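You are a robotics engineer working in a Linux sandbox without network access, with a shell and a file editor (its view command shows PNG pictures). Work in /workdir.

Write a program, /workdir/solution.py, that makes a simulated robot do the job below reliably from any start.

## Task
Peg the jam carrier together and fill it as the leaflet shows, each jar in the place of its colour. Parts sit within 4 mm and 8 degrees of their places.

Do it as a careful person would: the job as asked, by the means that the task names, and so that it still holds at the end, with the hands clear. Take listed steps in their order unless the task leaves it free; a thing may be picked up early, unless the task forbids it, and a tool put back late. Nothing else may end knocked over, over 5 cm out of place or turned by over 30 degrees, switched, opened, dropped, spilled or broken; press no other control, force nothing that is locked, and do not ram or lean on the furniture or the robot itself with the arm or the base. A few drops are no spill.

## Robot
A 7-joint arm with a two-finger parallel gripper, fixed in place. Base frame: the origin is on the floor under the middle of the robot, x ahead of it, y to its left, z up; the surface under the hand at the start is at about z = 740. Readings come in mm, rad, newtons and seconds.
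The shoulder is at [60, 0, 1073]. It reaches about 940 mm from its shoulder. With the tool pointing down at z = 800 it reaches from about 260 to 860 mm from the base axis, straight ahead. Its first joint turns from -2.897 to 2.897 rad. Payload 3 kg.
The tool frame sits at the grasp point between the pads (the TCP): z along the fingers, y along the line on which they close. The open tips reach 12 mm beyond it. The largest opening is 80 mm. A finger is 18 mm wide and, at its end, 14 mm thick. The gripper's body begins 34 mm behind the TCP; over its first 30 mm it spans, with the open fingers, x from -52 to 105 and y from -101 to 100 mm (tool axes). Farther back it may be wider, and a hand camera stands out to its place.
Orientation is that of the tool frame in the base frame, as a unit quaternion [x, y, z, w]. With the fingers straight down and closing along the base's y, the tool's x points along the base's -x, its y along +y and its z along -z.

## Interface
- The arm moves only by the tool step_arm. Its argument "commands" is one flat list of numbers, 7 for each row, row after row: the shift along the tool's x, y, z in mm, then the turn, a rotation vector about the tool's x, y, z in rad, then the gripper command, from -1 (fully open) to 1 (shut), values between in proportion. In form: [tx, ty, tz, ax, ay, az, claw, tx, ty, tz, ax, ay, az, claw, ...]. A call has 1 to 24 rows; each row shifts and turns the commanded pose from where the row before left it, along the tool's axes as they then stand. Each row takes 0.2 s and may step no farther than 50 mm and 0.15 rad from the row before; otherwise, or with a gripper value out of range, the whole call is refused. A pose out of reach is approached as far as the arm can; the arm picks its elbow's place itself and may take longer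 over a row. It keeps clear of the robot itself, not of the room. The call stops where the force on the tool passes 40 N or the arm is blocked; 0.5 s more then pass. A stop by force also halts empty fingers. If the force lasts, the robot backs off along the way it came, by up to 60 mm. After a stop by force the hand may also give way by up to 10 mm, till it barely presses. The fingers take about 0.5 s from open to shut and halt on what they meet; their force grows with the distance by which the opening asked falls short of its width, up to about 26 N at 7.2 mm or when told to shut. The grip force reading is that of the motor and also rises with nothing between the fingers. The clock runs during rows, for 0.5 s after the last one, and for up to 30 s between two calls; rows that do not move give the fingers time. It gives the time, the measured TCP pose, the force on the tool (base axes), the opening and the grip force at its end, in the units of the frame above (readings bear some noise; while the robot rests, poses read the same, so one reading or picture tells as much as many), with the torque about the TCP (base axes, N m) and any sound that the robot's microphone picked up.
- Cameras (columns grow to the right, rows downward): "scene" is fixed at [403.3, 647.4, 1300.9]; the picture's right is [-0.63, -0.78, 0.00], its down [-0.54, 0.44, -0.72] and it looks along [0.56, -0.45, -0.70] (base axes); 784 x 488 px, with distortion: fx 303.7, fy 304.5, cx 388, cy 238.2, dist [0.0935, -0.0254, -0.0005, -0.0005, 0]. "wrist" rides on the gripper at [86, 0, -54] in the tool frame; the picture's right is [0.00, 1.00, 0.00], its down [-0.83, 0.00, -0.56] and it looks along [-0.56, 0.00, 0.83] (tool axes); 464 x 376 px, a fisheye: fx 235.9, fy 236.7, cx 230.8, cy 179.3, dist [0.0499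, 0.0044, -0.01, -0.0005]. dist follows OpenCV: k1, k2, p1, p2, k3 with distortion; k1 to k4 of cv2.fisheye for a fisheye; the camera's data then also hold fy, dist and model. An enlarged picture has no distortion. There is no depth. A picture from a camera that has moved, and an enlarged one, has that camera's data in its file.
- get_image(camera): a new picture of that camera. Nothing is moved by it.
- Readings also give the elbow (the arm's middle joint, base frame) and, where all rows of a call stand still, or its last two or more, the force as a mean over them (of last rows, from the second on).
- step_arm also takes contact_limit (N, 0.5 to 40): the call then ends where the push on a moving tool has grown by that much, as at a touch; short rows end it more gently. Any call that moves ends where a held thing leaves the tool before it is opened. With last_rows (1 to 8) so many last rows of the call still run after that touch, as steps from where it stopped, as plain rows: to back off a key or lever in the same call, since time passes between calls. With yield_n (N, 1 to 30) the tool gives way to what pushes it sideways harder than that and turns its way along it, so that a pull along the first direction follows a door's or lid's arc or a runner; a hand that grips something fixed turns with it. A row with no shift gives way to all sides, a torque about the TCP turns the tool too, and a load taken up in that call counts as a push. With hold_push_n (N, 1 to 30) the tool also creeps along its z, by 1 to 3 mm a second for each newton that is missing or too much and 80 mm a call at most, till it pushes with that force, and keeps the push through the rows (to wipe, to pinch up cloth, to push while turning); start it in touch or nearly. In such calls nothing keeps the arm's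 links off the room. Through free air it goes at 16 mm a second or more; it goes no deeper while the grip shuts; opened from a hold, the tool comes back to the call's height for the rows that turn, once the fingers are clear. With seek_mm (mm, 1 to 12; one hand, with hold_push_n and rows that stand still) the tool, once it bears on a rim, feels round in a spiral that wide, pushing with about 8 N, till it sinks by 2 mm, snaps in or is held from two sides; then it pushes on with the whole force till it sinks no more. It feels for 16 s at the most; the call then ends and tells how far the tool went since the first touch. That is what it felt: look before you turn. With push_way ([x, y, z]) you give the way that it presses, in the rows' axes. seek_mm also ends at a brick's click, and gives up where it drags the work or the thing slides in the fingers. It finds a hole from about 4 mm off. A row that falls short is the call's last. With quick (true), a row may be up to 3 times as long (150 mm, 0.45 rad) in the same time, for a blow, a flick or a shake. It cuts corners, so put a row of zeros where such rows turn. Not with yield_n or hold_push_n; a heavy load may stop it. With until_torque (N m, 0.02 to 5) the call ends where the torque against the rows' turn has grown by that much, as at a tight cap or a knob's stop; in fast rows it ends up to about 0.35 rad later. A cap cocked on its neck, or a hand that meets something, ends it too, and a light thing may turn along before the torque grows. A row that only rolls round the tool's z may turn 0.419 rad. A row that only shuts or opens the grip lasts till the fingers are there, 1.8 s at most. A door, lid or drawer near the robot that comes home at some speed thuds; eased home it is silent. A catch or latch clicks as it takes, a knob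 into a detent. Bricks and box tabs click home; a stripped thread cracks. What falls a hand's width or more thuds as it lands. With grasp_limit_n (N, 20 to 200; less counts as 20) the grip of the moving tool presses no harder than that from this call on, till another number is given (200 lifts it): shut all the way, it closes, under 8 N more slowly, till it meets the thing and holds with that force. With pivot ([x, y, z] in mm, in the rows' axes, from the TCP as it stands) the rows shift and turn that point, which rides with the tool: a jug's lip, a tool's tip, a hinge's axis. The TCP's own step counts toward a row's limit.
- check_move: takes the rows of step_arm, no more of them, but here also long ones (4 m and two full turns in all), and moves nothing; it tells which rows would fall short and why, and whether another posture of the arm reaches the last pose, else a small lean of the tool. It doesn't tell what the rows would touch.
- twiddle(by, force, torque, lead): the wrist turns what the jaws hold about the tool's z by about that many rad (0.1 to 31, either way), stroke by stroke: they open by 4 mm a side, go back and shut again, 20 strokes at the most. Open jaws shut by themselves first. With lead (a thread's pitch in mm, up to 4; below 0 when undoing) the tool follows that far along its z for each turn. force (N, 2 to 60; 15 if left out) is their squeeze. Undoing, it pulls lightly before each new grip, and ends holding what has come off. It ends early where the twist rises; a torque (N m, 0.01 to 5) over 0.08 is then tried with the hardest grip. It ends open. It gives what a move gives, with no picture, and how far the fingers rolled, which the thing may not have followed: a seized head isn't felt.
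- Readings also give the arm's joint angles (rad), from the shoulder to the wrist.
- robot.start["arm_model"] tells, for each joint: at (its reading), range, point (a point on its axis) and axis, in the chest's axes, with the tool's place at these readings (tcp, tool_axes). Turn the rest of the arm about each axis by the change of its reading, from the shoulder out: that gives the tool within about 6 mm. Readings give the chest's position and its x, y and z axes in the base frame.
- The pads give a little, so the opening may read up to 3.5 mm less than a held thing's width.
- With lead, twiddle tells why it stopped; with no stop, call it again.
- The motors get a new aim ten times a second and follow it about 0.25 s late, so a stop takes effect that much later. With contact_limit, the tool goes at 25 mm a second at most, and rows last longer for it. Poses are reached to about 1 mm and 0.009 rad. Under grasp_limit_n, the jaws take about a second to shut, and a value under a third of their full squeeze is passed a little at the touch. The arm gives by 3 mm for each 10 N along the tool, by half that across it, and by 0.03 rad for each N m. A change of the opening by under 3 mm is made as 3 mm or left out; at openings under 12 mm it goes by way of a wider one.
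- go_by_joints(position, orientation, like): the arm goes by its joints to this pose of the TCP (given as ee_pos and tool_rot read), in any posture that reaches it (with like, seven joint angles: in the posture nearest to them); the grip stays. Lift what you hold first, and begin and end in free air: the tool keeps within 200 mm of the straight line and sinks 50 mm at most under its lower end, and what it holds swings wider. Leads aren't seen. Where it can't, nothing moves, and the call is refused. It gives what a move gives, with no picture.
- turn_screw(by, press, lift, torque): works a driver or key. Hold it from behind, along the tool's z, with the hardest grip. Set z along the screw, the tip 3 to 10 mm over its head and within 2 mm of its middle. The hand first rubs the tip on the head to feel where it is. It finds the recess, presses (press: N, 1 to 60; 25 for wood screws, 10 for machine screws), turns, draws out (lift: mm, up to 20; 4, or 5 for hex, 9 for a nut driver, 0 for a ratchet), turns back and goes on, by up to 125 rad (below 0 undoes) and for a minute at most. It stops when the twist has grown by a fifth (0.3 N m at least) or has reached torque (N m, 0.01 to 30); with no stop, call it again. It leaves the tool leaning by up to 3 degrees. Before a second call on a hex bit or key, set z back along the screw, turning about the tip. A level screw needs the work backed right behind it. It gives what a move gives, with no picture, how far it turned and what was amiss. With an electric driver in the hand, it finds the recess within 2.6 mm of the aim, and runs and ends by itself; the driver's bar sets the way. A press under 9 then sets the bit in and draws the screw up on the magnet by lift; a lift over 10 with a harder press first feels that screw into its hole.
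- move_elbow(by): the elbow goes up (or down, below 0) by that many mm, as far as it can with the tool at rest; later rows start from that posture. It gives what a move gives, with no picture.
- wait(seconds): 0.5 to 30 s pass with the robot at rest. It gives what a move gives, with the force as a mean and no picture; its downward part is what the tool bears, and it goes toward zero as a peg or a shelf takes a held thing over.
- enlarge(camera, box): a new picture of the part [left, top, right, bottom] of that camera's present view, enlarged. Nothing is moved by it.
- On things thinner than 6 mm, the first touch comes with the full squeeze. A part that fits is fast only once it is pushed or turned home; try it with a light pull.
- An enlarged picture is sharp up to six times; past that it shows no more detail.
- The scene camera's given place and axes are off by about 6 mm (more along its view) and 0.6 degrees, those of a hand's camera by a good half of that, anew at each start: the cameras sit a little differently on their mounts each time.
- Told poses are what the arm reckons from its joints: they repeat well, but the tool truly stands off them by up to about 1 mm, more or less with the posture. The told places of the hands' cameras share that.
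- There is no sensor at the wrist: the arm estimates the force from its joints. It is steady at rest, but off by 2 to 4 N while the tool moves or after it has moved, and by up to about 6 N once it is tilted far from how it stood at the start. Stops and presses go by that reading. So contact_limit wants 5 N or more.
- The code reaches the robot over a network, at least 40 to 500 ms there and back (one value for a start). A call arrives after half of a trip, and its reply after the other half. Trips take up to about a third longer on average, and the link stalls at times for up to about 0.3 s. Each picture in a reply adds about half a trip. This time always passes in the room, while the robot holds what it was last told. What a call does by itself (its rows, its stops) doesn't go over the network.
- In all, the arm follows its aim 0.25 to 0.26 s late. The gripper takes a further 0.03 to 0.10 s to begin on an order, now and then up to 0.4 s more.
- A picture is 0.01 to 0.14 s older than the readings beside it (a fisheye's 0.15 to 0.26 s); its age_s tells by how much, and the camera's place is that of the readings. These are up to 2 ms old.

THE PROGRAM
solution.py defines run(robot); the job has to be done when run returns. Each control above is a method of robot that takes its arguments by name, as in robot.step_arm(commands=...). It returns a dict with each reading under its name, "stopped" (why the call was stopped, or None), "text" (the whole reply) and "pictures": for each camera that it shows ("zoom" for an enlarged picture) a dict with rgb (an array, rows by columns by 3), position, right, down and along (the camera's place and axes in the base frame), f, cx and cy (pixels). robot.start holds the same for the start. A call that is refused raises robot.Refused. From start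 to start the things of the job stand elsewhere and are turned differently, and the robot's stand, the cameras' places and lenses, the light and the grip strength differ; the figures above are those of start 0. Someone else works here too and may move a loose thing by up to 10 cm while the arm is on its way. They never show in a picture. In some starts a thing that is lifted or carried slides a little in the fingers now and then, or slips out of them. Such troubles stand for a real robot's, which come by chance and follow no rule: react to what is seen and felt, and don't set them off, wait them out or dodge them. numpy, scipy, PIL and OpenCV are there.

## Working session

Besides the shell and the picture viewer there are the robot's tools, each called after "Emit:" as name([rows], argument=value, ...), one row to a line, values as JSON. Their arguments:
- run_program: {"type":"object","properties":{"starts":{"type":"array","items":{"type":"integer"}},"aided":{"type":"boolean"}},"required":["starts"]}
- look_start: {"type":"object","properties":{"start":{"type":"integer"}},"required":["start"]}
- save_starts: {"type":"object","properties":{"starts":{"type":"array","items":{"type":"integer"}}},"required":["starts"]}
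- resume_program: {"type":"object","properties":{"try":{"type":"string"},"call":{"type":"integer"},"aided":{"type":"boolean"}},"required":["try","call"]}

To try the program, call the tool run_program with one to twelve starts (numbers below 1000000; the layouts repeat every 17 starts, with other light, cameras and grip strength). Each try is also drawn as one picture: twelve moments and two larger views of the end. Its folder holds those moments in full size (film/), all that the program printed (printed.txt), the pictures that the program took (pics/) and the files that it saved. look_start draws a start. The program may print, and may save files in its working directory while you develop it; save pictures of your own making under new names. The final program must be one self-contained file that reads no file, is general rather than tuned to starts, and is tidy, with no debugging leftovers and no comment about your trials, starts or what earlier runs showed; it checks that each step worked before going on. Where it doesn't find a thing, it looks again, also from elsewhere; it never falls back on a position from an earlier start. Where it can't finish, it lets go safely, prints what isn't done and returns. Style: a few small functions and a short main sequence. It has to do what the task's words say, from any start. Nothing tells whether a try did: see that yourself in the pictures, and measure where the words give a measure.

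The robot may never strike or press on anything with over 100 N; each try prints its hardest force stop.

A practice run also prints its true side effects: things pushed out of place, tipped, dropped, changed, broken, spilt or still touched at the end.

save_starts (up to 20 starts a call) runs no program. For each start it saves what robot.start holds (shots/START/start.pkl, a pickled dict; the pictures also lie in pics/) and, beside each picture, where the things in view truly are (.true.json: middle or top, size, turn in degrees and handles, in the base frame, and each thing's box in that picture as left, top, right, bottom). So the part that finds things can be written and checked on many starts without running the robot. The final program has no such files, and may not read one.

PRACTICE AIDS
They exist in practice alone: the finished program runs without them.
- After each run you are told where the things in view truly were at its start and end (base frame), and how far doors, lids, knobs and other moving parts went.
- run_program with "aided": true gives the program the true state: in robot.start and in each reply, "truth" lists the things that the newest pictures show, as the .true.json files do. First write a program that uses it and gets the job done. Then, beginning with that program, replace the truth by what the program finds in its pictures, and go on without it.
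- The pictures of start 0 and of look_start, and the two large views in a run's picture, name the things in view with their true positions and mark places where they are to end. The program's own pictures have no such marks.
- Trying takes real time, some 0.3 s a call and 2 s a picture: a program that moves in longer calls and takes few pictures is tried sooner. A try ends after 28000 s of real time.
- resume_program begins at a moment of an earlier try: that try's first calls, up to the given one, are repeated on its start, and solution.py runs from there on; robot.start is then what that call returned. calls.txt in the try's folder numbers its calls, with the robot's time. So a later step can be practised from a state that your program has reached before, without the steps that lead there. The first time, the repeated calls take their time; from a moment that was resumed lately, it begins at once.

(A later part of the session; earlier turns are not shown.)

```bash
cd /workdir/dev; cat p4_cell.py p6_plan.py
```

```text
# ---------------------------------------------------------------- moving among the things

def gaps(shape, places, things, far=30.0):
    """For each pose of the shape and each thing: the distance between them, up to far."""
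    result, backs = np.full((len(places), len(things)), far), inv(places)
    middles, low, high = places[:, :3, :3] @ shape.middle + places[:, :3, 3], *shape.bounds
    for j, thing in enumerate(things):
        points = apply(thing.pose, thing.shape.skin)
        apart = np.maximum(points.min(0) - middles, middles - points.max(0)).max(1)
        for i in np.flatnonzero(apart < shape.radius + far):
            local = apply(backs[i], points)
            near = local[((local > low - far) & (local < high + far)).all(1)]
            if len(near):
                result[i, j] = min(far, shape.depth(near).min())
        inside = thing.shape.depth(apply(inv(thing.pose), middles)) < 0
        result[inside, j] = -far
    return result


def apart(shape, a, b):
    """How far any corner of a shape is apart between two poses."""
    return norm(apply(a, shape.corners) - apply(b, shape.corners), axis=1).max()


def above_table(shape, places):
    return (places[:, 2, :3] @ shape.corners.T).min(1) + places[:, 2, 3] - TABLE


class Cell:
    """The arm together with what is known of the things on the table."""

    def __init__(self, robot):
        self.arm = Arm(robot)
        self.things, self.seated, self.trail = [], [], []
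        self.facing, self.sweeps = None, 0
        self.carrier = self.site = self.outline = None
        self.held = self.pinch = self.grip = self.origin = None
        self.latest, self.before, self.shunned = None, None, []

    def all(self, kind):
        return [thing for thing in self.things if thing.kind is kind]

    def holds(self):
        return self.held is not None and self.arm.width > 2

    def others(self, *leave_out):
        """The things whose places are known; the carrier always counts, as it is never far off."""
        return [thing for thing in self.things if thing not in leave_out and (thing is self.carrier or not thing.lost)]

    def blockers(self, *leave_out):
        if self.held:
            self.held.pose = self.arm.tool @ inv(self.grip)
        return [(thing.shape, thing.pose) for thing in self.others(*leave_out)]

    def overhang(self, points, places):
        """For each pose: how far points that it carries reach over the outline of the safe table."""
        spots = np.array([apply(place, points)[:, :2] for place in places])
        return (spots @ self.outline[:, :2].T + self.outline[:, 2]).max((1, 2))

    def room(self, tools, joints, opening, things, far=30.0):
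        """For each tool pose: how far the arm stays from each thing and, last, from the table."""
        parts = [(shape, tools @ place) for shape, place in hand_parts(pose(), opening)]
        result = np.min([np.column_stack([gaps(*part, things, far), above_table(*part)]) for part in parts], 0)
        balls = self.arm.kinematics.forearm(joints)
        for j, thing in enumerate(things):
            if balls[..., 2].min() < apply(thing.pose, thing.shape.corners)[:, 2].max() + FOREARM + far:
                reach = KDTree(apply(thing.pose, thing.shape.skin)).query(balls, distance_upper_bound=100)[0]
                result[:, j] = np.minimum(result[:, j], reach.min(1) - FOREARM)
        result[:, -1] = np.minimum(result[:, -1], balls[..., 2].min(1) - FOREARM - TABLE - 10)
        return result

    def is_clear(self, joints, margin):
        """Whether the arm and its load pass through rows of joint angles, well over the table."""
        tools, things = self.arm.kinematics.forward(joints)[0], self.others(self.held)
        if self.held:
            places = tools @ inv(self.grip)
            if min(above_table(self.held.shape, places).min() - 55,
                   gaps(self.held.shape, places, things).min(initial=30)) < margin:
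                return False
        room = self.room(tools, joints, self.arm.width, things)
        return min(room.min(), room[:, -1].min() - 55) > margin

    def cross(self, goal):
        """Goes up, across at the lowest clear height and down to a pose; returns whether there was such a way."""
        arm, solve = self.arm, self.arm.kinematics.solve
        levels = min(arm.aim[2, 3], goal[2, 3]) + np.arange(0, 400, 20)
        starts, ends = (np.array([shift(z=max(0, level - tool[2, 3])) @ tool for level in levels])
                        for tool in (arm.aim, goal))
        (firsts, rising), (lasts, sinking) = solve(starts, arm.joints), solve(ends, solve([goal])[0][0])
        rising[starts[:, 2, 3] == arm.aim[2, 3]] = 0
        for margin, k in product((22, 10), np.flatnonzero(rising + sinking < np.inf)):
            stretch = abs(lasts[k] - firsts[k]) @ (700, 600, 400, 450, 250, 300, 200)
            if self.is_clear(np.linspace(firsts[k], lasts[k], int(stretch / 30) + 2), min(margin, 4 + stretch / 10)):
                if starts[k, 2, 3] > arm.aim[2, 3]:
                    arm.go(starts[k])
                arm.swing(ends[k], lasts[k])
                if ends[k, 2, 3] > goal[2, 3]:
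                    arm.lower(goal)
                return True
        return False

    def travel(self, goal):
        """Goes to a pose in free air: directly, or by way of a high pose near the robot."""
        arm, shoulder = self.arm, self.arm.kinematics.shoulder
        if apart(PALM, arm.aim, goal) < 15:
            return arm.lower(goal)
        between = bearing(goal[:3, 3] + arm.aim[:3, 3] - 2 * shoulder)
        detour = on_table(*shoulder[:2], between) @ shift(450, 0, 380) @ DOWN
        if not (self.cross(goal) or self.cross(detour) and self.cross(goal)):
            raise Trouble("there is no clear way")

    def look_at(self, point, distance, headings=np.arange(12) * np.pi / 6, slants=(34, 20, 48), subject=None):
        """Brings the camera to face a point from a clear pose that is easy to reach."""
        arm = self.arm
        cameras = np.array([shift(*point) @ turn(Z * way) @ turn(Y * -rad(slant)) @ DOWN @ QUARTER
                            @ shift(z=-distance) for way, slant in product(headings, slants)])
        tools = cameras @ inv(arm.camera)
        joints, costs = arm.kinematics.solve(tools)
        costs += 0.4 * (np.arange(len(tools)) % len(slants)) + 0.15 * norm(joints - arm.joints, axis=1)
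        costs[self.room(tools, joints, arm.width, self.others(self.held)).min(1) < 22] = np.inf
        if subject:
            points = apply(subject.pose, subject.shape.corners)
            for thing, k in product(self.others(self.held, subject), np.flatnonzero(costs < np.inf)):
                back = inv(thing.pose)
                costs[k] += 4 * thing.shape.hides(apply(back, points), apply(back, cameras[k, :3, 3])).mean()
        if costs.min() == np.inf:
            raise Trouble("there is no place to look from")
        self.travel(tools[costs.argmin()])


# ---------------------------------------------------------------- choosing grips and places

HOVER = 60.0
MARGINS = {TROUGHS: 0.5, PEGS: 5, JARS: 5, HANDLES: 5}
Option = namedtuple("Option", "cost place in_way")
Plan = namedtuple("Plan", "cost start grip end in_way")


def lifting(place):
    return [shift(z=height) @ place for height in (HOVER, 25, 0)]


def entering(kind, seat):
    """The poses of a part on its route to a seat, and those that the hand takes as it leaves."""
    path = [blend(a, b, share) for a, b in zip(kind.route, kind.route[1:])
            for share in np.linspace(0, 1, int(norm((a - b)[:3, 3]) / 28) + 1, endpoint=False)]
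    return [seat @ way for way in path] + lifting(seat)


def rate(cell, grips, paths, things, movable=()):
    """For each grip, the best of the paths: its cost, where it ends and the things in the hand's way."""
    paths, options = np.array(paths), []
    fixed = np.array([thing not in movable for thing in things] + [True])
    margins = np.array([MARGINS.get(thing.kind, 1.5) for thing in things] + [0.8])
    tools = np.array([paths @ grip.pose for grip in grips])
    joints, strains = cell.arm.kinematics.solve(tools.reshape(-1, 4, 4))
    joints, strains = joints.reshape(tools.shape[:3] + (7,)), strains.reshape(tools.shape[:3]).max(2)
    for grip, ways, postures, strain in zip(grips, tools, joints, strains):
        best = Option(np.inf, None, [])
        for k in np.argsort(strain):
            if strain[k] < best.cost:
                spare = cell.room(ways[k], postures[k], grip.opening, things, 20.0).min(0) - margins
                in_way = [thing for thing, room in zip(things, spare) if room <= 0]
                cost = strain[k] + 1.5 * (1 - np.clip(spare[:-1], 0, 15).min(initial=15) / 15) ** 2 + 3 * len(in_way)
                if (spare[fixed] > 0).all() and cost < best.cost:
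                    best = Option(cost, paths[k, -1], in_way)
        options.append(best)
    return options


def rate_lifting(cell, kind, grips, place, things, movable=()):
    """Rates grips by which a thing of a kind is taken from a pose or put there."""
    return rate(cell, grips, [lifting(place @ spin) for spin in kind.turns], things, movable)


def rate_taking(cell, thing, movable):
    return rate_lifting(cell, thing.kind, thing.kind.grips, thing.pose, cell.others(thing), movable)


def cheapest(grips, takes, puts):
    """The best plan to take a part and to put it somewhere in one and the same grip."""
    return min((Plan(grip.cost + take.cost + put.cost, take.place, grip, put.place, take.in_way + put.in_way)
                for grip, take, put in zip(grips, takes, puts)), key=lambda plan: plan.cost)


def makeshift_grips(thing):
    """Pinches of a thing as it lies: from above or leaning, across any part of it that is narrow enough."""
    grips, axes, skin = [], thing.pose[:3, :3].T, thing.shape.skin
    for across in [unit(np.cross(Z, axes[2])), axes[2]] if thing.kind is JARS else axes:
        if abs(across[2]) > 0.7 or norm(across) < 0.5:
            continue
        along = unit(np.cross(across, Z))
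        frame = inv(thing.pose) @ pose(thing.middle, np.column_stack([along, across, np.cross(along, across)]))
        low, high = (bound(apply(inv(frame), skin), axis=0) for bound in (np.min, np.max))
        floor, length = max(low[2] + 1.5, high[2] - 38), high[0] - low[0]
        for x, lean, flip in product(np.linspace(low[0], high[0], int(np.clip(length / 24, 3, 5)) * 2 + 1),
                                     (0, 20, -20, 34, -34, 46, -46, 60, -60), FLIPS):
            tool = frame @ low_pinch(x, floor, lean, flip)
            points = apply(inv(tool), skin)
            between = points[(abs(points[:, 0]) < 9) & (abs(points[:, 2]) < 11), 1]
            ends = [(abs(between - end) < 1.5).sum() for end in np.sort(between)[[0, -1]]] if len(between) else [0]
            if min(ends) > 2 and np.ptp(between) < 67:
                grips.append(Grip(tool @ shift(y=(between.min() + between.max()) / 2), np.ptp(between),
                                  2 + abs(lean) / 20 + 4 * abs(x) / length + 6 / min(ends), gape=7))
    return grips


def free_spots(cell, thing, rest):
    """Poses on a few spots of open table, away from its edge and from the carrier's site, and easy to reach."""
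    kind, shoulder = thing.kind, cell.arm.kinematics.shoulder[:2]
    yaws = rad(np.arange(0, 360 / (len(kind.turns) if rest[2, 2] > 0.5 else 1), 22.5 if kind is HANDLES else 45))
    places = np.array([on_table(*spot, bearing(spot - shoulder) + yaw) @ rest for yaw in yaws
                       for spot in (cell.site.pose[:3, 3] + slides(700, 35))[:, :2]
                       if 320 < norm(spot - shoulder) < 740])
    places = places[cell.overhang(kind.shape.corners, places) < 0]
    room = gaps(kind.shape, places, cell.others(thing) + [Thing(TROUGHS, cell.site.pose, ELBOW_ROOM)], 70.0)
    room = np.minimum(room[:, :-1].min(1), room[:, -1] + 25 * (room[:, -1] > 5))
    spots = (places @ inv(rest))[:, :2, 3]
    merit = (room + np.minimum(110, -cell.overhang(kind.shape.corners, places)) / 2.5
             - abs(norm(spots - shoulder, axis=1) - 500) / 8 - norm(spots - thing.middle[:2], axis=1) / 20)
    for spot in cell.shunned:
        merit -= np.maximum(0, 180 - norm(spots - spot[:2], axis=1)) / 3
    chosen, taken = [], []
    for k in np.argsort(-merit):
        nearest = min((norm(spots[k] - spot) for spot in taken), default=np.inf)
        if room[k] > 14 and (nearest < 1 or nearest > 100 and len(taken) < 5):
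            taken += [spots[k]] if nearest > 1 else []
            chosen.append((places[k], (merit.max() - merit[k]) / 30))
    return chosen


def plan_aside(cell, thing, grips, takes, onward=None, rests=None):
    """The first move of the best chain that takes a thing from free spot to free spot, gripping it anew each time.

    The chain ends in a usual grip; onward tells what each of these costs for what is to follow. None if there is none.
    """
    kind, things, table, firsts = thing.kind, cell.others(thing) + [cell.site], [], []
    costs = [grip.cost + take.cost for grip, take in zip(grips, takes)]
    usable = [k for k in np.argsort(costs)[:16] if costs[k] < np.inf]
    grips, takes = [grips[k] for k in usable], [takes[k] for k in usable]
    for rest in (rests or kind.rests) if grips else ():
        for place, drawback in free_spots(cell, thing, rest):
            options = rate_lifting(cell, kind, [*grips, *kind.grips], place, things)
            firsts.append(cheapest(grips, takes, options))
            table.append([drawback + grip.cost + option.cost for grip, option in zip(kind.grips, options[len(grips):])])
        to_go = np.zeros(len(kind.grips)) if onward is None else np.array([put.cost for put in onward])
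        for _ in range(3 if table else 0):
            from_spot = (table + to_go).min(1) + 10
            to_go = np.minimum(to_go, (table + from_spot[:, None]).min(0))
        if table and (totals := from_spot + [plan.cost for plan in firsts]).min() < np.inf:
            return firsts[totals.argmin()]
    return None


def choose_site(cell):
    """Where to build: at the trough, or as near as gives the arm reach and room at both ends."""
    start, shoulder = cell.carrier.pose, cell.arm.kinematics.shoulder[:2]
    places = np.array([start] + [on_table(*spot, bearing(spot - shoulder) + rad(yaw - 90))
                                 for yaw in (-14, -7, 0, 7, 14) for spot in (start[:3, 3] + slides(220, 20))[:, :2]])
    spots = places[:, :2, 3] - shoulder
    askew = abs(wrap(bearing(places[:, :2, 0].T) + np.pi / 2 - bearing(spots.T)))
    off = abs(norm(spots, axis=1) - 520)
    costs = 2.0 * (np.arange(len(places)) > 0) + norm((places - start)[:, :2, 3], axis=1) / 200 + askew + off / 150
    good = (askew < rad(24)) & (off < 125) & (cell.overhang(FOOTING.corners, places) < 0)
    places, costs, things = places[good], costs[good], cell.others(cell.carrier)
    loose = np.array([thing.kind in LOOSE for thing in things])
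    footing, elbow = (gaps(shape, places, things, 10.0) for shape in (FOOTING, ELBOW_ROOM))
    costs += (footing[:, loose] < 6).sum(1) + 0.4 * (elbow[:, loose] < 4).sum(1)
    costs[np.minimum(footing[:, ~loose] - 4, elbow[:, ~loose]).min(1) <= 0] = np.inf
    if costs.min(initial=np.inf) == np.inf:
        raise Trouble("there is no room to build the carrier")
    return Thing(TROUGHS, places[costs.argmin()], FINISHED)


def obstructs(cell, thing):
    """Whether a loose thing stands on the site, or so near it that it could not be taken later."""
    if gaps(FOOTING, cell.site.pose[None], [thing])[0, 0] < 6:
        return True
    return norm(thing.middle - cell.site.middle) < 330 and \
        min(take.cost for take in rate_lifting(cell, thing.kind, thing.kind.grips, thing.pose, [cell.site])) == np.inf
```

```bash
cd /workdir/dev; cat p7_look.py p3_arm.py; cat drop2.py
```

```text
# ---------------------------------------------------------------- keeping track of things

SURE, LIKELY = 0.55, 0.4
FIRM = (0.3, 0.3, 0.3, 0.003, 0.003, 0.003)
SANK = (3, 0.4, 3, 0.005, 0.005, 0.005)
SLID = (3, 0.4, 3, 0.005, 0.1, 0.005)
ASKEW = (10, 10, 10, 0.2, 0.2, 0.2)


def refit(shape, place, views, blockers, guesses, moves, step, spreads=(STANDING, STANDING), frame=None, lead=0.08):
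    """Fits a shape where it is expected, ever more freely, and last where a search puts it.

    Each of these fits has to do clearly better than the one before, and the more so the farther off it is.
    """
    def merit(found):
        return found[1] - apart(shape, place, found[0]) / 300

    best = fit(shape, place, views, blockers, spreads[0], frame)
    for spread in spreads[1:]:
        if best[1] + lead > 0.97:
            break
        starts = [] if spread is spreads[0] else [place]
        starts += search(shape, guesses, views, moves, step, blockers)[:2] if spread is spreads[-1] else []
        jump = max((fit(shape, start, views, blockers, spread, frame) for start in starts), key=merit)
        best = jump if jump[1] > SURE and merit(jump) > merit(best) + lead else best
    return best


def refit_standing(shape, place, views, blockers, radius=10):
    """Fits a shape that stands near a pose; a peg on the table may face any way."""
    step = radius / 7
    angles = [0] if shape is JAR else np.arange(-5, 6) * 1.4 * step / shape.radius
    if shape is PEG and place[2, 3] < TABLE + 1:
        angles = rad(np.arange(0, 180, 12))
    return refit(shape, place, views, blockers, yawed(place, angles), slides(radius, step), step)


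def confirm(cell, thing, views, radius=10):
    """Corrects a standing thing's pose from pictures; returns whether they show it."""
    place, score = refit_standing(thing.shape, thing.pose, views, cell.blockers(thing), radius)
    if score > SURE:
        thing.pose = place
    return score > SURE


def refit_seated(kind, home, views, blockers):
    """Fits a part at its seat, free to lie off it where it has play."""
    moves = np.array(list(product(*[np.arange(-(play // 1.3), play // 1.3 + 1) * 1.3 for play in kind.play])))
    spread = (*kind.play / 2, 1e-5, 1e-5, 1e-5)
    return refit(kind.shape, home, views, blockers, [home], moves @ home[:3, :3].T, 1.3, (spread, spread), home)


def detect(cell, chart, kind, count, shape=None):
    """Up to so many poses of upright things of a kind that the chart shows and that are not yet known."""
    shape, known, tries, found = shape or kind.shape, cell.others(), [], []
    for merit, place in chart.scan(shape, pose(), known, 2 * count + 4) if count else ():
        if views := [view for view in chart.views if view.shows(apply(place, shape.corners[::3])).any()]:
            place, score = refit_standing(shape, place, views, cell.blockers())
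            tries.append((merit * score, place))
    for score, place in sorted(tries, key=lambda entry: -entry[0]):
        if score > 0.36 and len(found) < count and gaps(shape, place[None], known).min(initial=0) > -4:
            found.append(place)
            known.append(Thing(kind, place, shape))
    return found


def lid_colour(cell, jar, views):
    """Names an upright jar by the hue of its lid's coloured checks; keeps its name if the lid does not show."""
    points = apply(jar.pose, slides(18, 2) + 66 * Z)
    pixels = np.concatenate([view.sample(view.rgb, view.project(points))[view.shows(points, cell.blockers(jar))]
                             for view in views])
    if len(pixels) < 100 or jar.pose[2, 2] < 0.9:
        return jar.colour
    red, green, blue = pixels[pixels.min(1) <= np.median(pixels.min(1))].mean(0)
    hue = np.degrees(np.arctan2(np.sqrt(3) * (green - blue), 2 * red - green - blue))
    return "orange" if hue > 16.5 else "red" if hue > -20 else "purple"


def blue_bearing(cell):
    """The bearing of the blue end boards, from the scene camera's first picture, or None."""
    picture = cell.arm.robot.start["pictures"]["scene"]
    hue, saturation, value = cv2.split(cv2.cvtColor(cv2.GaussianBlur(picture["rgb"], (0, 0), 1), cv2.COLOR_RGB2HSV))
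    pixels = np.argwhere((hue > 85) & (hue < 115) & (saturation > 50) & (value > 25))[:, ::-1]
    points = View(picture, cell.arm.tool, 0).at_height(pixels, 80)
    points = points[abs(norm(points[:, :2], axis=1) - 600) < 350]
    return bearing(np.median(points, 0) - cell.arm.kinematics.shoulder) if len(points) > 40 else None


def sweep(cell):
    """Takes pictures over the whole table, from other places each time."""
    arm, views = cell.arm, []
    out, slant, offset = ((385, 28, 0), (560, 14, 12), (470, 24, -8))[cell.sweeps % 3]
    ways = rad(np.arange(-110, 111, 24))
    if cell.facing is not None:
        ways = np.clip(cell.facing + rad(offset + np.arange(-48, 49, 24)), rad(-110), rad(110))
    camera = shift(out, 0, 420) @ turn(Y * -rad(slant)) @ DOWN @ QUARTER
    cell.sweeps += 1
    for way in ways if arm.joints[0] < ways.mean() else ways[::-1]:
        with suppress(Trouble):
            cell.travel(on_table(*arm.kinematics.shoulder[:2], way) @ camera @ inv(arm.camera))
            views.append(arm.picture())
    return views


def chart_of(views):
    centres = np.array([view.at_height(view.centre, 0) for view in views])
    return Chart(views, (centres.min(0) + centres.max(0)) / 2, 760)


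def find_trough(cell, views):
    """Finds the trough, and by it roughly how the wrist camera sits; returns whether it is there."""
    for _, place in chart_of(views).scan(TROUGH, pose(), [], 2):
        cell.arm.mount.pose = pose()
        showing = [view for view in views if view.shows(apply(place, TROUGH.corners)).mean() > 0.7]
        if showing:
            place, score = fit(TROUGH, calibrate(cell.arm.mount, TROUGH, place, showing), showing)
            toward_purple = heading(bearing(place[:3, 3] - cell.arm.kinematics.shoulder) - rad(135))
            cell.carrier = Thing(TROUGHS, place @ ENDS[int(place[:3, 0] @ toward_purple < 0)])
            if score > SURE:
                return True
    return False


def find_fixtures(cell, views):
    """Finds the trough, the rack with its parts and the leaflet; returns whether all are there."""
    cell.things, shoulder = [], cell.arm.kinematics.shoulder
    if not find_trough(cell, views):
        return False
    cell.things = [cell.carrier]
    racks = detect(cell, chart_of(views), RACKS, 1, FULL_RACK)
    beyond = on_table(*cell.carrier.middle[:2], bearing(cell.carrier.middle - shoulder) - np.pi / 2)
    guesses = [beyond @ shift(x, y) @ turn(Z * rad(yaw))
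               for x, y, yaw in product((-200, 0, 200), (120, 280), range(-40, 41, 2))]
    leaflet = search(LEAFLET, guesses, views, slides(130, 7), 7, most=100)[0]
    leaflet, score = fit(LEAFLET, leaflet, views, reaches=(8, 6, 4, 3, 2))
    for rack in racks:
        parts = [Thing(kind, rack @ slot) for kind, slot in RACKED]
        cell.things += [Thing(RACKS, rack), *parts, Thing(LEAFLETS, leaflet)]
        cell.facing = bearing(apply(rack, (-62, 0, 0)) - shoulder) - rad(38)
    return bool(racks) and score > 0.4


def calibrate_camera(cell):
    """Looks at the trough from four sides, to learn how the wrist camera sits."""
    trough, views = cell.carrier, []
    way = bearing(trough.middle - cell.arm.kinematics.shoulder)
    for side, distance, slant in ((0, 380, 20), (1.6, 330, 34), (-1.6, 330, 34), (0, 260, 10)):
        cell.look_at(trough.middle, distance, way + side * np.array([1, 0.7]), (slant, slant - 10, slant + 10))
        views.append(cell.arm.picture(apply(trough.pose, TROUGH.corners)))
    trough.pose = calibrate(cell.arm.mount, TROUGH, trough.pose, views)


def table_outline(cell, views):
    """The lines round what is safe to stand on: the table short of its edges, or at least what stands on it."""
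    guesses = [cell.all(RACKS)[0].pose @ turn(Z * yaw) @ shift(330, 200) for yaw in rad(np.arange(-15, 16, 0.75))]
    table = search(TABLETOP, guesses, views, slides(130, 8), 8, cell.blockers(), 100)[0]
    table, score = fit(TABLETOP, table, views, cell.blockers(), reaches=(12, 8, 6, 4, 3))
    corners = [apply(thing.pose, thing.shape.corners) for thing in cell.others()]
    corners += [apply(table, TABLETOP.corners - 35 * np.sign(TABLETOP.corners))] if score > 0.4 else []
    return ConvexHull(np.concatenate(corners)[:, :2]).equations


def survey(cell):
    """Finds everything on the table; pegs that are hidden for now are marked as lost."""
    blue, views = blue_bearing(cell), []
    cell.facing = None if blue is None else blue - rad(38)
    while not find_fixtures(cell, views := views + sweep(cell)):
        if cell.sweeps == 3:
            raise Trouble("I cannot find the trough, the rack and the leaflet")
        cell.facing = None if cell.sweeps == 2 else cell.facing
    calibrate_camera(cell)
    for thing in cell.others(cell.carrier):
        confirm(cell, thing, views)
    while True:
        chart = chart_of(views)
        for kind, count in ((BLOCKS, 1), (JARS, 6), (HANDLES, 1), (PEGS, 6)):
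            cell.things += [Thing(kind, place) for place in detect(cell, chart, kind, count - len(cell.all(kind)))]
        if len(cell.all(JARS)) == 6 and cell.all(HANDLES) and (len(cell.all(PEGS)) == 6 or cell.sweeps > 1):
            break
        if cell.sweeps > 3:
            raise Trouble("I cannot find all the jars and the handle")
        views = views[-5:] + sweep(cell)
    for jar in cell.all(JARS):
        jar.colour = lid_colour(cell, jar, views)
    cell.outline = table_outline(cell, views)
    for _ in range(6 - len(cell.all(PEGS))):
        cell.things.append(Thing(PEGS, cell.all(RACKS)[0].pose))
        cell.things[-1].lost = True


def look_around(cell, point, distance, ways, slants, show=None):
    """Pictures of a point from several bearings, as far as the arm gets there."""
    views = []
    for way in ways:
        with suppress(Trouble):
            cell.look_at(point, distance, way + np.array([0, 0.4, -0.4]), slants)
            views.append(cell.arm.picture(show))
    return views


def settle(shape, guess, views, blockers):
    """The best fit, with its score, of a thing that lies about as guessed: level or askew."""
    place, score = refit_standing(shape, guess, views, blockers, 20)
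    askew, better = fit(shape, place, views, blockers, ASKEW, pose(apply(place, shape.middle)), (8, 6, 4, 3, 2, 1))
    if better - 0.08 > score and above_table(shape, askew[None])[0] > -2:
        return askew, better - 0.08
    return place, score


def supports(cell):
    return cell.all(RACKS) + cell.all(BLOCKS)


def may_lie(cell, thing, place):
    """Whether a thing can be at a pose: over the table and in nothing else, though it may be in its rack."""
    solid = [other for other in cell.others(thing) if thing.kind in LOOSE or other.kind is not RACKS]
    return gaps(thing.shape, place[None], solid).min() > -2.5 and cell.overhang([thing.shape.middle], place[None]) < 45


def likely_places(cell, thing, chart):
    """Where a chart may show a lost thing, the likeliest first: upright or lying, on the table or on something."""
    shape, tall, under = thing.shape, cell.others(thing, *supports(cell)), supports(cell)
    guesses, found = [(0.6, thing.pose)], []
    for rest, level in product(thing.kind.rests, (0,) if thing is cell.carrier else (0, 16, 25)):
        known = cell.others(thing) if thing.kind in LOOSE and not level else tall
        if chart.views[0].changes is not None:
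            known, under = [], cell.others(thing)
        guesses += [(merit, place) for merit, place in chart.scan(shape, shift(z=level) @ rest, known, 4)
                    if not level or abs(gaps(shape, place[None], under).min()) < 5]
    blockers = [(other.shape, other.pose) for other in tall]
    for merit, guess in guesses:
        if views := [view for view in chart.views if view.shows(apply(guess, shape.corners), blockers).mean() > 0.4]:
            place, score = settle(shape, guess, views, blockers)
            if score > 0.25 and may_lie(cell, thing, place):
                found.append((merit * score, place))
    return [place for _, place in sorted(found, key=lambda entry: -entry[0])]


def examine(cell, thing, places):
    """Looks closely at where a lost thing may lie, perhaps end for end or rolled over; returns whether it does."""
    shape, middle = thing.shape, apply(places[0], thing.shape.middle)
    ways = bearing(middle - cell.arm.kinematics.shoulder) + np.array([0, 1.1, -1.1])
    views = look_around(cell, middle, 240 + 0.7 * shape.radius, ways, (30, 18, 42),
                        middle + (shape.radius + 25) * np.vstack([np.eye(3), -np.eye(3)]))
    guesses = []
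    for place in places:
        centre = pose(apply(place, shape.middle))
        guesses += [centre @ end @ inv(centre) @ place @ roll for end in ENDS for roll in spins(4)[:1 + (shape is PEG)]]
    fits = [settle(shape, guess, views, cell.blockers(thing)) for guess in guesses if views]
    for place, score in sorted(fits, key=lambda entry: -entry[1]):
        if score > (LIKELY if thing is cell.carrier else SURE) and may_lie(cell, thing, place):
            thing.pose, thing.lost = place, False
            break
    return not thing.lost


def remember(cell, thing):
    """Keeps pictures of the table round a thing that is about to be taken, to tell where it went if it slips."""
    arm = cell.arm
    points = np.concatenate([spot + slides(220, 110) for spot in (thing.middle, cell.carrier.middle)])
    cell.before = SimpleNamespace(thing=thing, tool=arm.aim, joints=arm.joints, opening=arm.opening, points=points,
                                  views=[arm.picture(), arm.overview(points)])


def charts(cell, thing):
    """Charts in which to search for a lost thing: of what has changed, of its surroundings, of the whole table."""
    arm, before, spot = cell.arm, cell.before, np.append(thing.middle[:2], TABLE)
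    if before and before.thing is thing:
        with suppress(Trouble):
            arm.jaws(before.opening)
            cell.travel(before.tool)
            arm.swing(before.tool, before.joints)
            for view, earlier, radius in zip([arm.picture(), arm.overview(before.points)], before.views, (300, 520)):
                view.compare(earlier)
                yield Chart([view], spot, radius)
    ways = bearing(spot - arm.kinematics.shoulder) + np.array([0, 1.3, -1.3])
    if views := look_around(cell, spot, 300 + thing.shape.radius / 2, ways, (25, 15, 38)):
        yield Chart(views, spot, 260)
    if views := sweep(cell):
        yield chart_of(views)


def refind(cell, thing):
    """Searches for a lost thing and returns it."""
    tried = []
    for chart in charts(cell, thing):
        places = likely_places(cell, thing, chart)
        for _ in range(2):
            places = [place for place in places if all(
                apart(thing.shape, place @ spin, other) > 10 for other in tried for spin in thing.kind.turns)]
            near = [place for place in places if norm(apply(place - places[0], thing.shape.middle)) < 35][:4]
            tried += near
            if near and examine(cell, thing, near):
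                return thing
    raise Trouble(f"I cannot find the {thing.kind.name}")


def locate(cell, thing):
    """Takes a close look at a thing, searches for it if it is not where it was, and returns it."""
    searched = thing.lost and refind(cell, thing)
    slants = (45, 35, 25) if thing.kind is PEGS else (30, 18, 42)
    cell.look_at(thing.middle, 250 + 0.6 * thing.shape.radius, slants=slants, subject=thing)
    views = [cell.arm.picture(apply(thing.pose, thing.shape.corners), 22)]
    if not searched and not confirm(cell, thing, views):
        thing.lost = True
        return locate(cell, thing)
    if thing.kind is JARS and thing.colour != (colour := lid_colour(cell, thing, views)):
        thing.colour = colour
        raise Trouble(f"that jar turns out to be {colour}")
    return thing


def watch_hand(cell, view, path=None):
    """Corrects the grip for how the held part sits, and returns how well it shows.

    In free air, with a path ahead, it more readily takes the part to have slid, and makes sure that the hand
    can still follow that path. At the carrier, too little of a peg shows to tell a slide.
    """
    part, tool = cell.held, view.tool
    if not cell.holds():
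        raise Trouble(f"the {part.kind.name} has slipped out of the fingers")
    place, step = tool @ inv(cell.grip), 2.5 / norm(part.shape.corners - cell.grip[:3, 3], axis=1).max()
    plumb = part.kind is JARS and place[2, 2] > 0.95
    guesses = [tool @ turn(Y * angle) @ inv(cell.grip) for angle in ([0] if plumb else np.arange(-0.35, 0.35, step))]
    lead = {PEGS: (0.2, 1), BOARDS: (0.07, 0.19), HANDLES: (0.07, 0.19)}.get(part.kind, (0.17, 0.25))[path is None]
    place, score = refit(part.shape, place, [view], cell.blockers(part), guesses,
                         slides(28, 1.3, tool[:3, 0], tool[:3, 2]), 1.3, (FIRM, SANK, SLID)[:3 - plumb], tool, lead)
    if score > SURE:
        part.pose, cell.grip = place, inv(place) @ tool
    slide = inv(cell.pinch.pose) @ cell.grip
    if path and (norm(slide[:3, 3]) > 4.5 or norm(rotvec(slide)) > 0.1):
        cell.pinch = cell.pinch._replace(pose=cell.grip)
        if rate(cell, [cell.pinch], [path], cell.others(part))[0].cost == np.inf:
            raise Trouble(f"the {part.kind.name} has slid in the fingers")
    return score


def watch(cell, path=None):
    """Measures the held part and the carrier in one picture, and returns that picture."""
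    carrier, arm = cell.carrier, cell.arm
    points = [apply(carrier.pose, carrier.shape.corners), [arm.tool[:3, 3]]]
    if cell.held:
        points.append(apply(arm.tool @ inv(cell.grip), cell.held.shape.corners))
    view = arm.picture(np.concatenate(points), 20)
    if cell.held and watch_hand(cell, view, path) < LIKELY and path:
        raise Trouble(f"I cannot see how the {cell.held.kind.name} sits in the fingers")
    place, score = refit_standing(carrier.shape, carrier.pose, [view], cell.blockers(carrier))
    if score < 0.7:
        place, score = refit_standing(carrier.shape, place, [view], cell.blockers(carrier), 30)
    if score < LIKELY:
        carrier.lost = True
        raise Trouble("the carrier is not where it was")
    carrier.pose = place
    return view


# ---------------------------------------------------------------- the arm

FOREARM = 64.0
SWING = 2.25  # the first joint stays this side of the camera post


class Trouble(Exception):
    """A step did not go as planned."""


def tool_pose(reading):
    return pose(reading["ee_pos"], Rotation.from_quat(reading["tool_rot"]).as_matrix())


class Kinematics:
    """The arm's joint model, to tell beforehand which poses it reaches well."""

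    def __init__(self, start):
        model = start["arm_model"]
        chest = pose(start["chest position"], np.transpose(start["chest axes"]))
        self.at, self.limits = np.array(model["at"]), np.array(model["range"]).T
        self.limits[:, 0] = np.clip(self.limits[:, 0], -SWING, SWING)
        self.points, self.axes = apply(chest, model["point"]), unit(np.array(model["axis"]) @ chest[:3, :3].T)
        self.tool, self.shoulder = tool_pose(start), self.points[0]

    def forward(self, joints):
        """Tool poses for rows of joint angles, with each joint's point and axis."""
        motion, points, axes = np.tile(np.eye(4), (len(joints), 1, 1)), [], []
        for point, axis, angles in zip(self.points, self.axes, (joints - self.at).T):
            points.append(motion[:, :3, :3] @ point + motion[:, :3, 3])
            axes.append(motion[:, :3, :3] @ axis)
            hinge = np.tile(np.eye(4), (len(joints), 1, 1))
            hinge[:, :3, :3] = Rotation.from_rotvec(angles[:, None] * axis).as_matrix()
            hinge[:, :3, 3] = point - hinge[:, :3, :3] @ point
            motion = motion @ hinge
        return motion @ self.tool, np.stack(points, 1), np.stack(axes, 1)

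    def solve(self, tools, like=None):
        """Elbow-up joint angles for tool poses, and the strain of each: 0 is easy, inf is out of reach."""
        tools = np.array(tools)
        joints = np.tile([0, 0.2, 0, 2.0, 0, 1.0, 0] if like is None else like, (len(tools), 1))
        if like is None:
            joints[:, 0] = bearing((tools[:, :3, 3] - 200 * tools[:, :3, 2] - self.shoulder).T)
            twist = np.arctan2(-tools[:, 1, 0] - tools[:, 0, 1], tools[:, 1, 1] - tools[:, 0, 0])
            middle = self.limits[:, 6].mean()
            joints[:, 6] = middle + wrap(joints[:, 0] - twist - middle)
        for _ in range(25):
            reached, points, axes = self.forward(joints)
            error = np.hstack([(tools - reached)[:, :3, 3] / 300, Rotation.from_matrix(
                tools[:, :3, :3] @ reached[:, :3, :3].transpose(0, 2, 1)).as_rotvec()])
            columns = np.concatenate([np.cross(axes, reached[:, None, :3, 3] - points) / 300, axes], -1)
            stiffness = np.diag([1, 1, 30, 1, 1, 1, 1]) * 0.002
            pull = columns @ error[..., None] - (0.004 * joints * np.eye(7)[2])[..., None]
            step = np.linalg.solve(columns @ columns.transpose(0, 2, 1) + stiffness, pull)[..., 0]
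            joints = np.clip(joints + np.clip(step, -0.4, 0.4), *self.limits)
        room = np.minimum(joints - self.limits[0], self.limits[1] - joints)
        room[:, 3] = np.minimum(room[:, 3] + 0.06, joints[:, 3] - 0.5)
        strain = (np.clip(1 - room / 0.45, 0, 1) ** 2).sum(1) + 0.1 * joints[:, 4] ** 2
        return joints, np.where((norm(error, axis=1) < 0.006) & (room.min(1) > 0.08), strain, np.inf)

    def forearm(self, joints):
        """Centres of balls, FOREARM in radius, that hold the wrist and the forearm."""
        _, points, axes = self.forward(joints)
        wrist, across, back = points[:, 5], axes[:, 5], unit(points[:, 3] - points[:, 5])
        return np.stack([wrist + side * across + along * back
                         for side, along in product((-60, 0, 60), (0, 80, 170, 260))], 1)


class Arm:
    """Moves the tool along straight lines, keeps track of its aim and takes wrist pictures."""

    def __init__(self, robot):
        self.robot, self.reading = robot, robot.start
        self.kinematics = Kinematics(robot.start)
        self.aim, self.opening = self.tool, 80.0
        self.lens = robot.start["pictures"]["wrist"]
        self.frame = np.array(self.lens["rgb"].shape[1::-1])
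        self.camera = inv(self.tool) @ told_pose(self.lens)
        self.mount = SimpleNamespace(pose=pose())

    @property
    def tool(self):
        return tool_pose(self.reading)

    @property
    def width(self):
        return self.reading["grip_width"]

    @property
    def joints(self):
        return np.array(self.reading["joint angles"])

    def follow(self, poses, pace=30.0, swing=0.12, **options):
        """Runs through poses, at most so many mm and rad a row; returns why it stopped, or None."""
        rows, here, claw = [], self.aim, 1 - self.opening / 40
        for goal in poses:
            count = int(max(norm((goal - here)[:3, 3]) / pace, norm(rotvec(inv(here) @ goal)) / swing)) + 1
            for way in [blend(here, goal, (k + 1) / count) for k in range(count)]:
                step, here = inv(here) @ way, way
                rows.append((way, [*step[:3, 3], *rotvec(step), claw]))
        for first in range(0, len(rows), 24):
            batch = rows[first:first + 24]
            self.reading = self.robot.step_arm(commands=[float(n) for _, row in batch for n in row], **options)
            self.aim = batch[-1][0]
            if self.reading["stopped"] or norm((self.aim - self.tool)[:3, 3]) > 12:
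                self.aim = self.tool
                return self.reading["stopped"] or "it fell short"
        return None

    def go(self, *poses, **options):
        stopped = self.follow(poses, **options)
        if stopped:
            raise Trouble(f"the arm stopped: {stopped}")

    def lower(self, goal):
        """Goes slowly to a pose among the things, ready to stop at a touch."""
        self.go(goal, pace=10, contact_limit=14)

    def swing(self, goal, joints):
        """Goes by the joints to a pose in free air, in stages if it is far round."""
        stages = np.linspace(self.joints, joints, int(abs(joints - self.joints)[:6].max() / 0.9) + 2)[1:]
        for tool, like in zip([*self.kinematics.forward(stages)[0][:-1], goal], stages):
            quaternion = Rotation.from_matrix(tool[:3, :3]).as_quat()
            try:
                self.reading = self.robot.go_by_joints(
                    position=tool[:3, 3].tolist(), orientation=quaternion.tolist(), like=like.tolist())
            except self.robot.Refused:
                self.go(*self.kinematics.forward(np.linspace(self.joints, like, 10))[0][1:-1], tool)
            self.aim = self.tool if self.reading["stopped"] else tool
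            if self.reading["stopped"]:
                raise Trouble(f"the arm stopped: {self.reading['stopped']}")

    def jaws(self, opening, **options):
        self.opening = float(np.clip(opening, 0, 80))
        self.follow([self.aim], **options)
        return self.width

    def shut(self):
        """Shuts the fingers softly, lest they flick a light thing away, and then firmly; returns their opening."""
        self.jaws(0, grasp_limit_n=20)
        return self.jaws(0, grasp_limit_n=200)

    def picture(self, points=None, margin=10):
        """An enlarged wrist picture that holds the points, as far as the lens allows, or the widest one."""
        self.reading = self.robot.wait(seconds=0.5)
        local = np.array([X, Y, -X, -Y]) if points is None else apply(inv(self.tool @ self.camera), points)
        angle = np.arctan2(norm(local[:, :2], axis=1), local[:, 2])[:, None]
        pixels = unit(local[:, :2]) * angle * (1 + self.lens["dist"][0] * angle ** 2) * self.lens["f"]
        pixels += (self.lens["cx"], self.lens["cy"])
        low, high = np.clip([pixels.min(0) - margin, pixels.max(0) + margin], 2, self.frame - 2)
        half = np.clip(max(high - low) / 2, 36, 170)
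        middle = np.clip((low + high) / 2, half + 2, self.frame - half - 2)
        part = [int(n) for n in (*middle - half, *middle + half)]
        picture = self.robot.enlarge(camera="wrist", box=part)["pictures"]["zoom"]
        return View(picture, self.tool, self.width, self.mount)

    def overview(self, points):
        """An enlarged picture of the scene camera that holds the points, as far as it shows them."""
        whole = View(self.robot.start["pictures"]["scene"], self.tool, self.width)
        pixels = whole.project(points)
        part = np.clip([*pixels.min(0) - 20, *pixels.max(0) + 20], (0, 0, 40, 40), [*whole.size - 41, *whole.size - 1])
        picture = self.robot.enlarge(camera="scene", box=[int(n) for n in part])["pictures"]["zoom"]
        return View(picture, self.tool, self.width)

# ---- DEV ONLY: topples jars and pegs near where they stood
LAST['cap']=2700
STEPS[:]=[s for s in STEPS if s[0] is JARS][::2]+[s for s in STEPS if s[0] is PEGS][:2]+[s for s in STEPS if s[0] is JARS][1::2]
_PICK=pick
def pick(cell,thing,plan):
    r=LAST.setdefault('rng',np.random.default_rng(int(abs(cell.carrier.pose[0,3])*1000)))
    _PICK(cell,thing,plan); arm=cell.arm
    if getattr(thing,'fell',0) or thing.kind not in (JARS,PEGS) or LAST['n']==0: return
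    things=cell.others(thing); o=cell.origin; mid=apply(o,thing.shape.middle)
    for _ in range(80):
        a=r.uniform(0,6.28); P=shift(*mid)@shift(*r.normal(0,30,2))@turn(heading(a)*rad(r.uniform(48,60)))@shift(*-mid)@o
        P=shift(z=r.uniform(6,25)-above_table(thing.shape,P[None])[0])@P
        g=cell.pinch._replace(gape=20)
        if gaps(thing.shape,P[None],things).min()>4 and rate(cell,[g],[[shift(z=70)@P,shift(z=30)@P,P]],things)[0].cost<4: break
    else: return
    thing.fell=1; cell.travel(shift(z=70)@P@cell.grip); arm.lower(P@cell.grip)
    log('DROP',thing.kind.name,'at',f1(apply(P,thing.shape.middle)),'call',NC[0])
    arm.jaws(g.opening); arm.follow([shift(z=70)@arm.aim],pace=10,contact_limit=15); arm.jaws(0); raise Trouble('DEV DROP')
_P2=persist
def persist(cell,step,*a):
    try: return _P2(cell,step,*a)
    except Trouble as t:
        print('GAVE UP:',t); let_go(cell); cell.held=None; cell.trail=[]
        if cell.latest in cell.things and cell.latest is not cell.carrier: cell.latest.kind=Kind('junk',cell.latest.shape); KINDS['junk']=cell.latest.kind
REPEATS=2
def inspect(cell): return []
```

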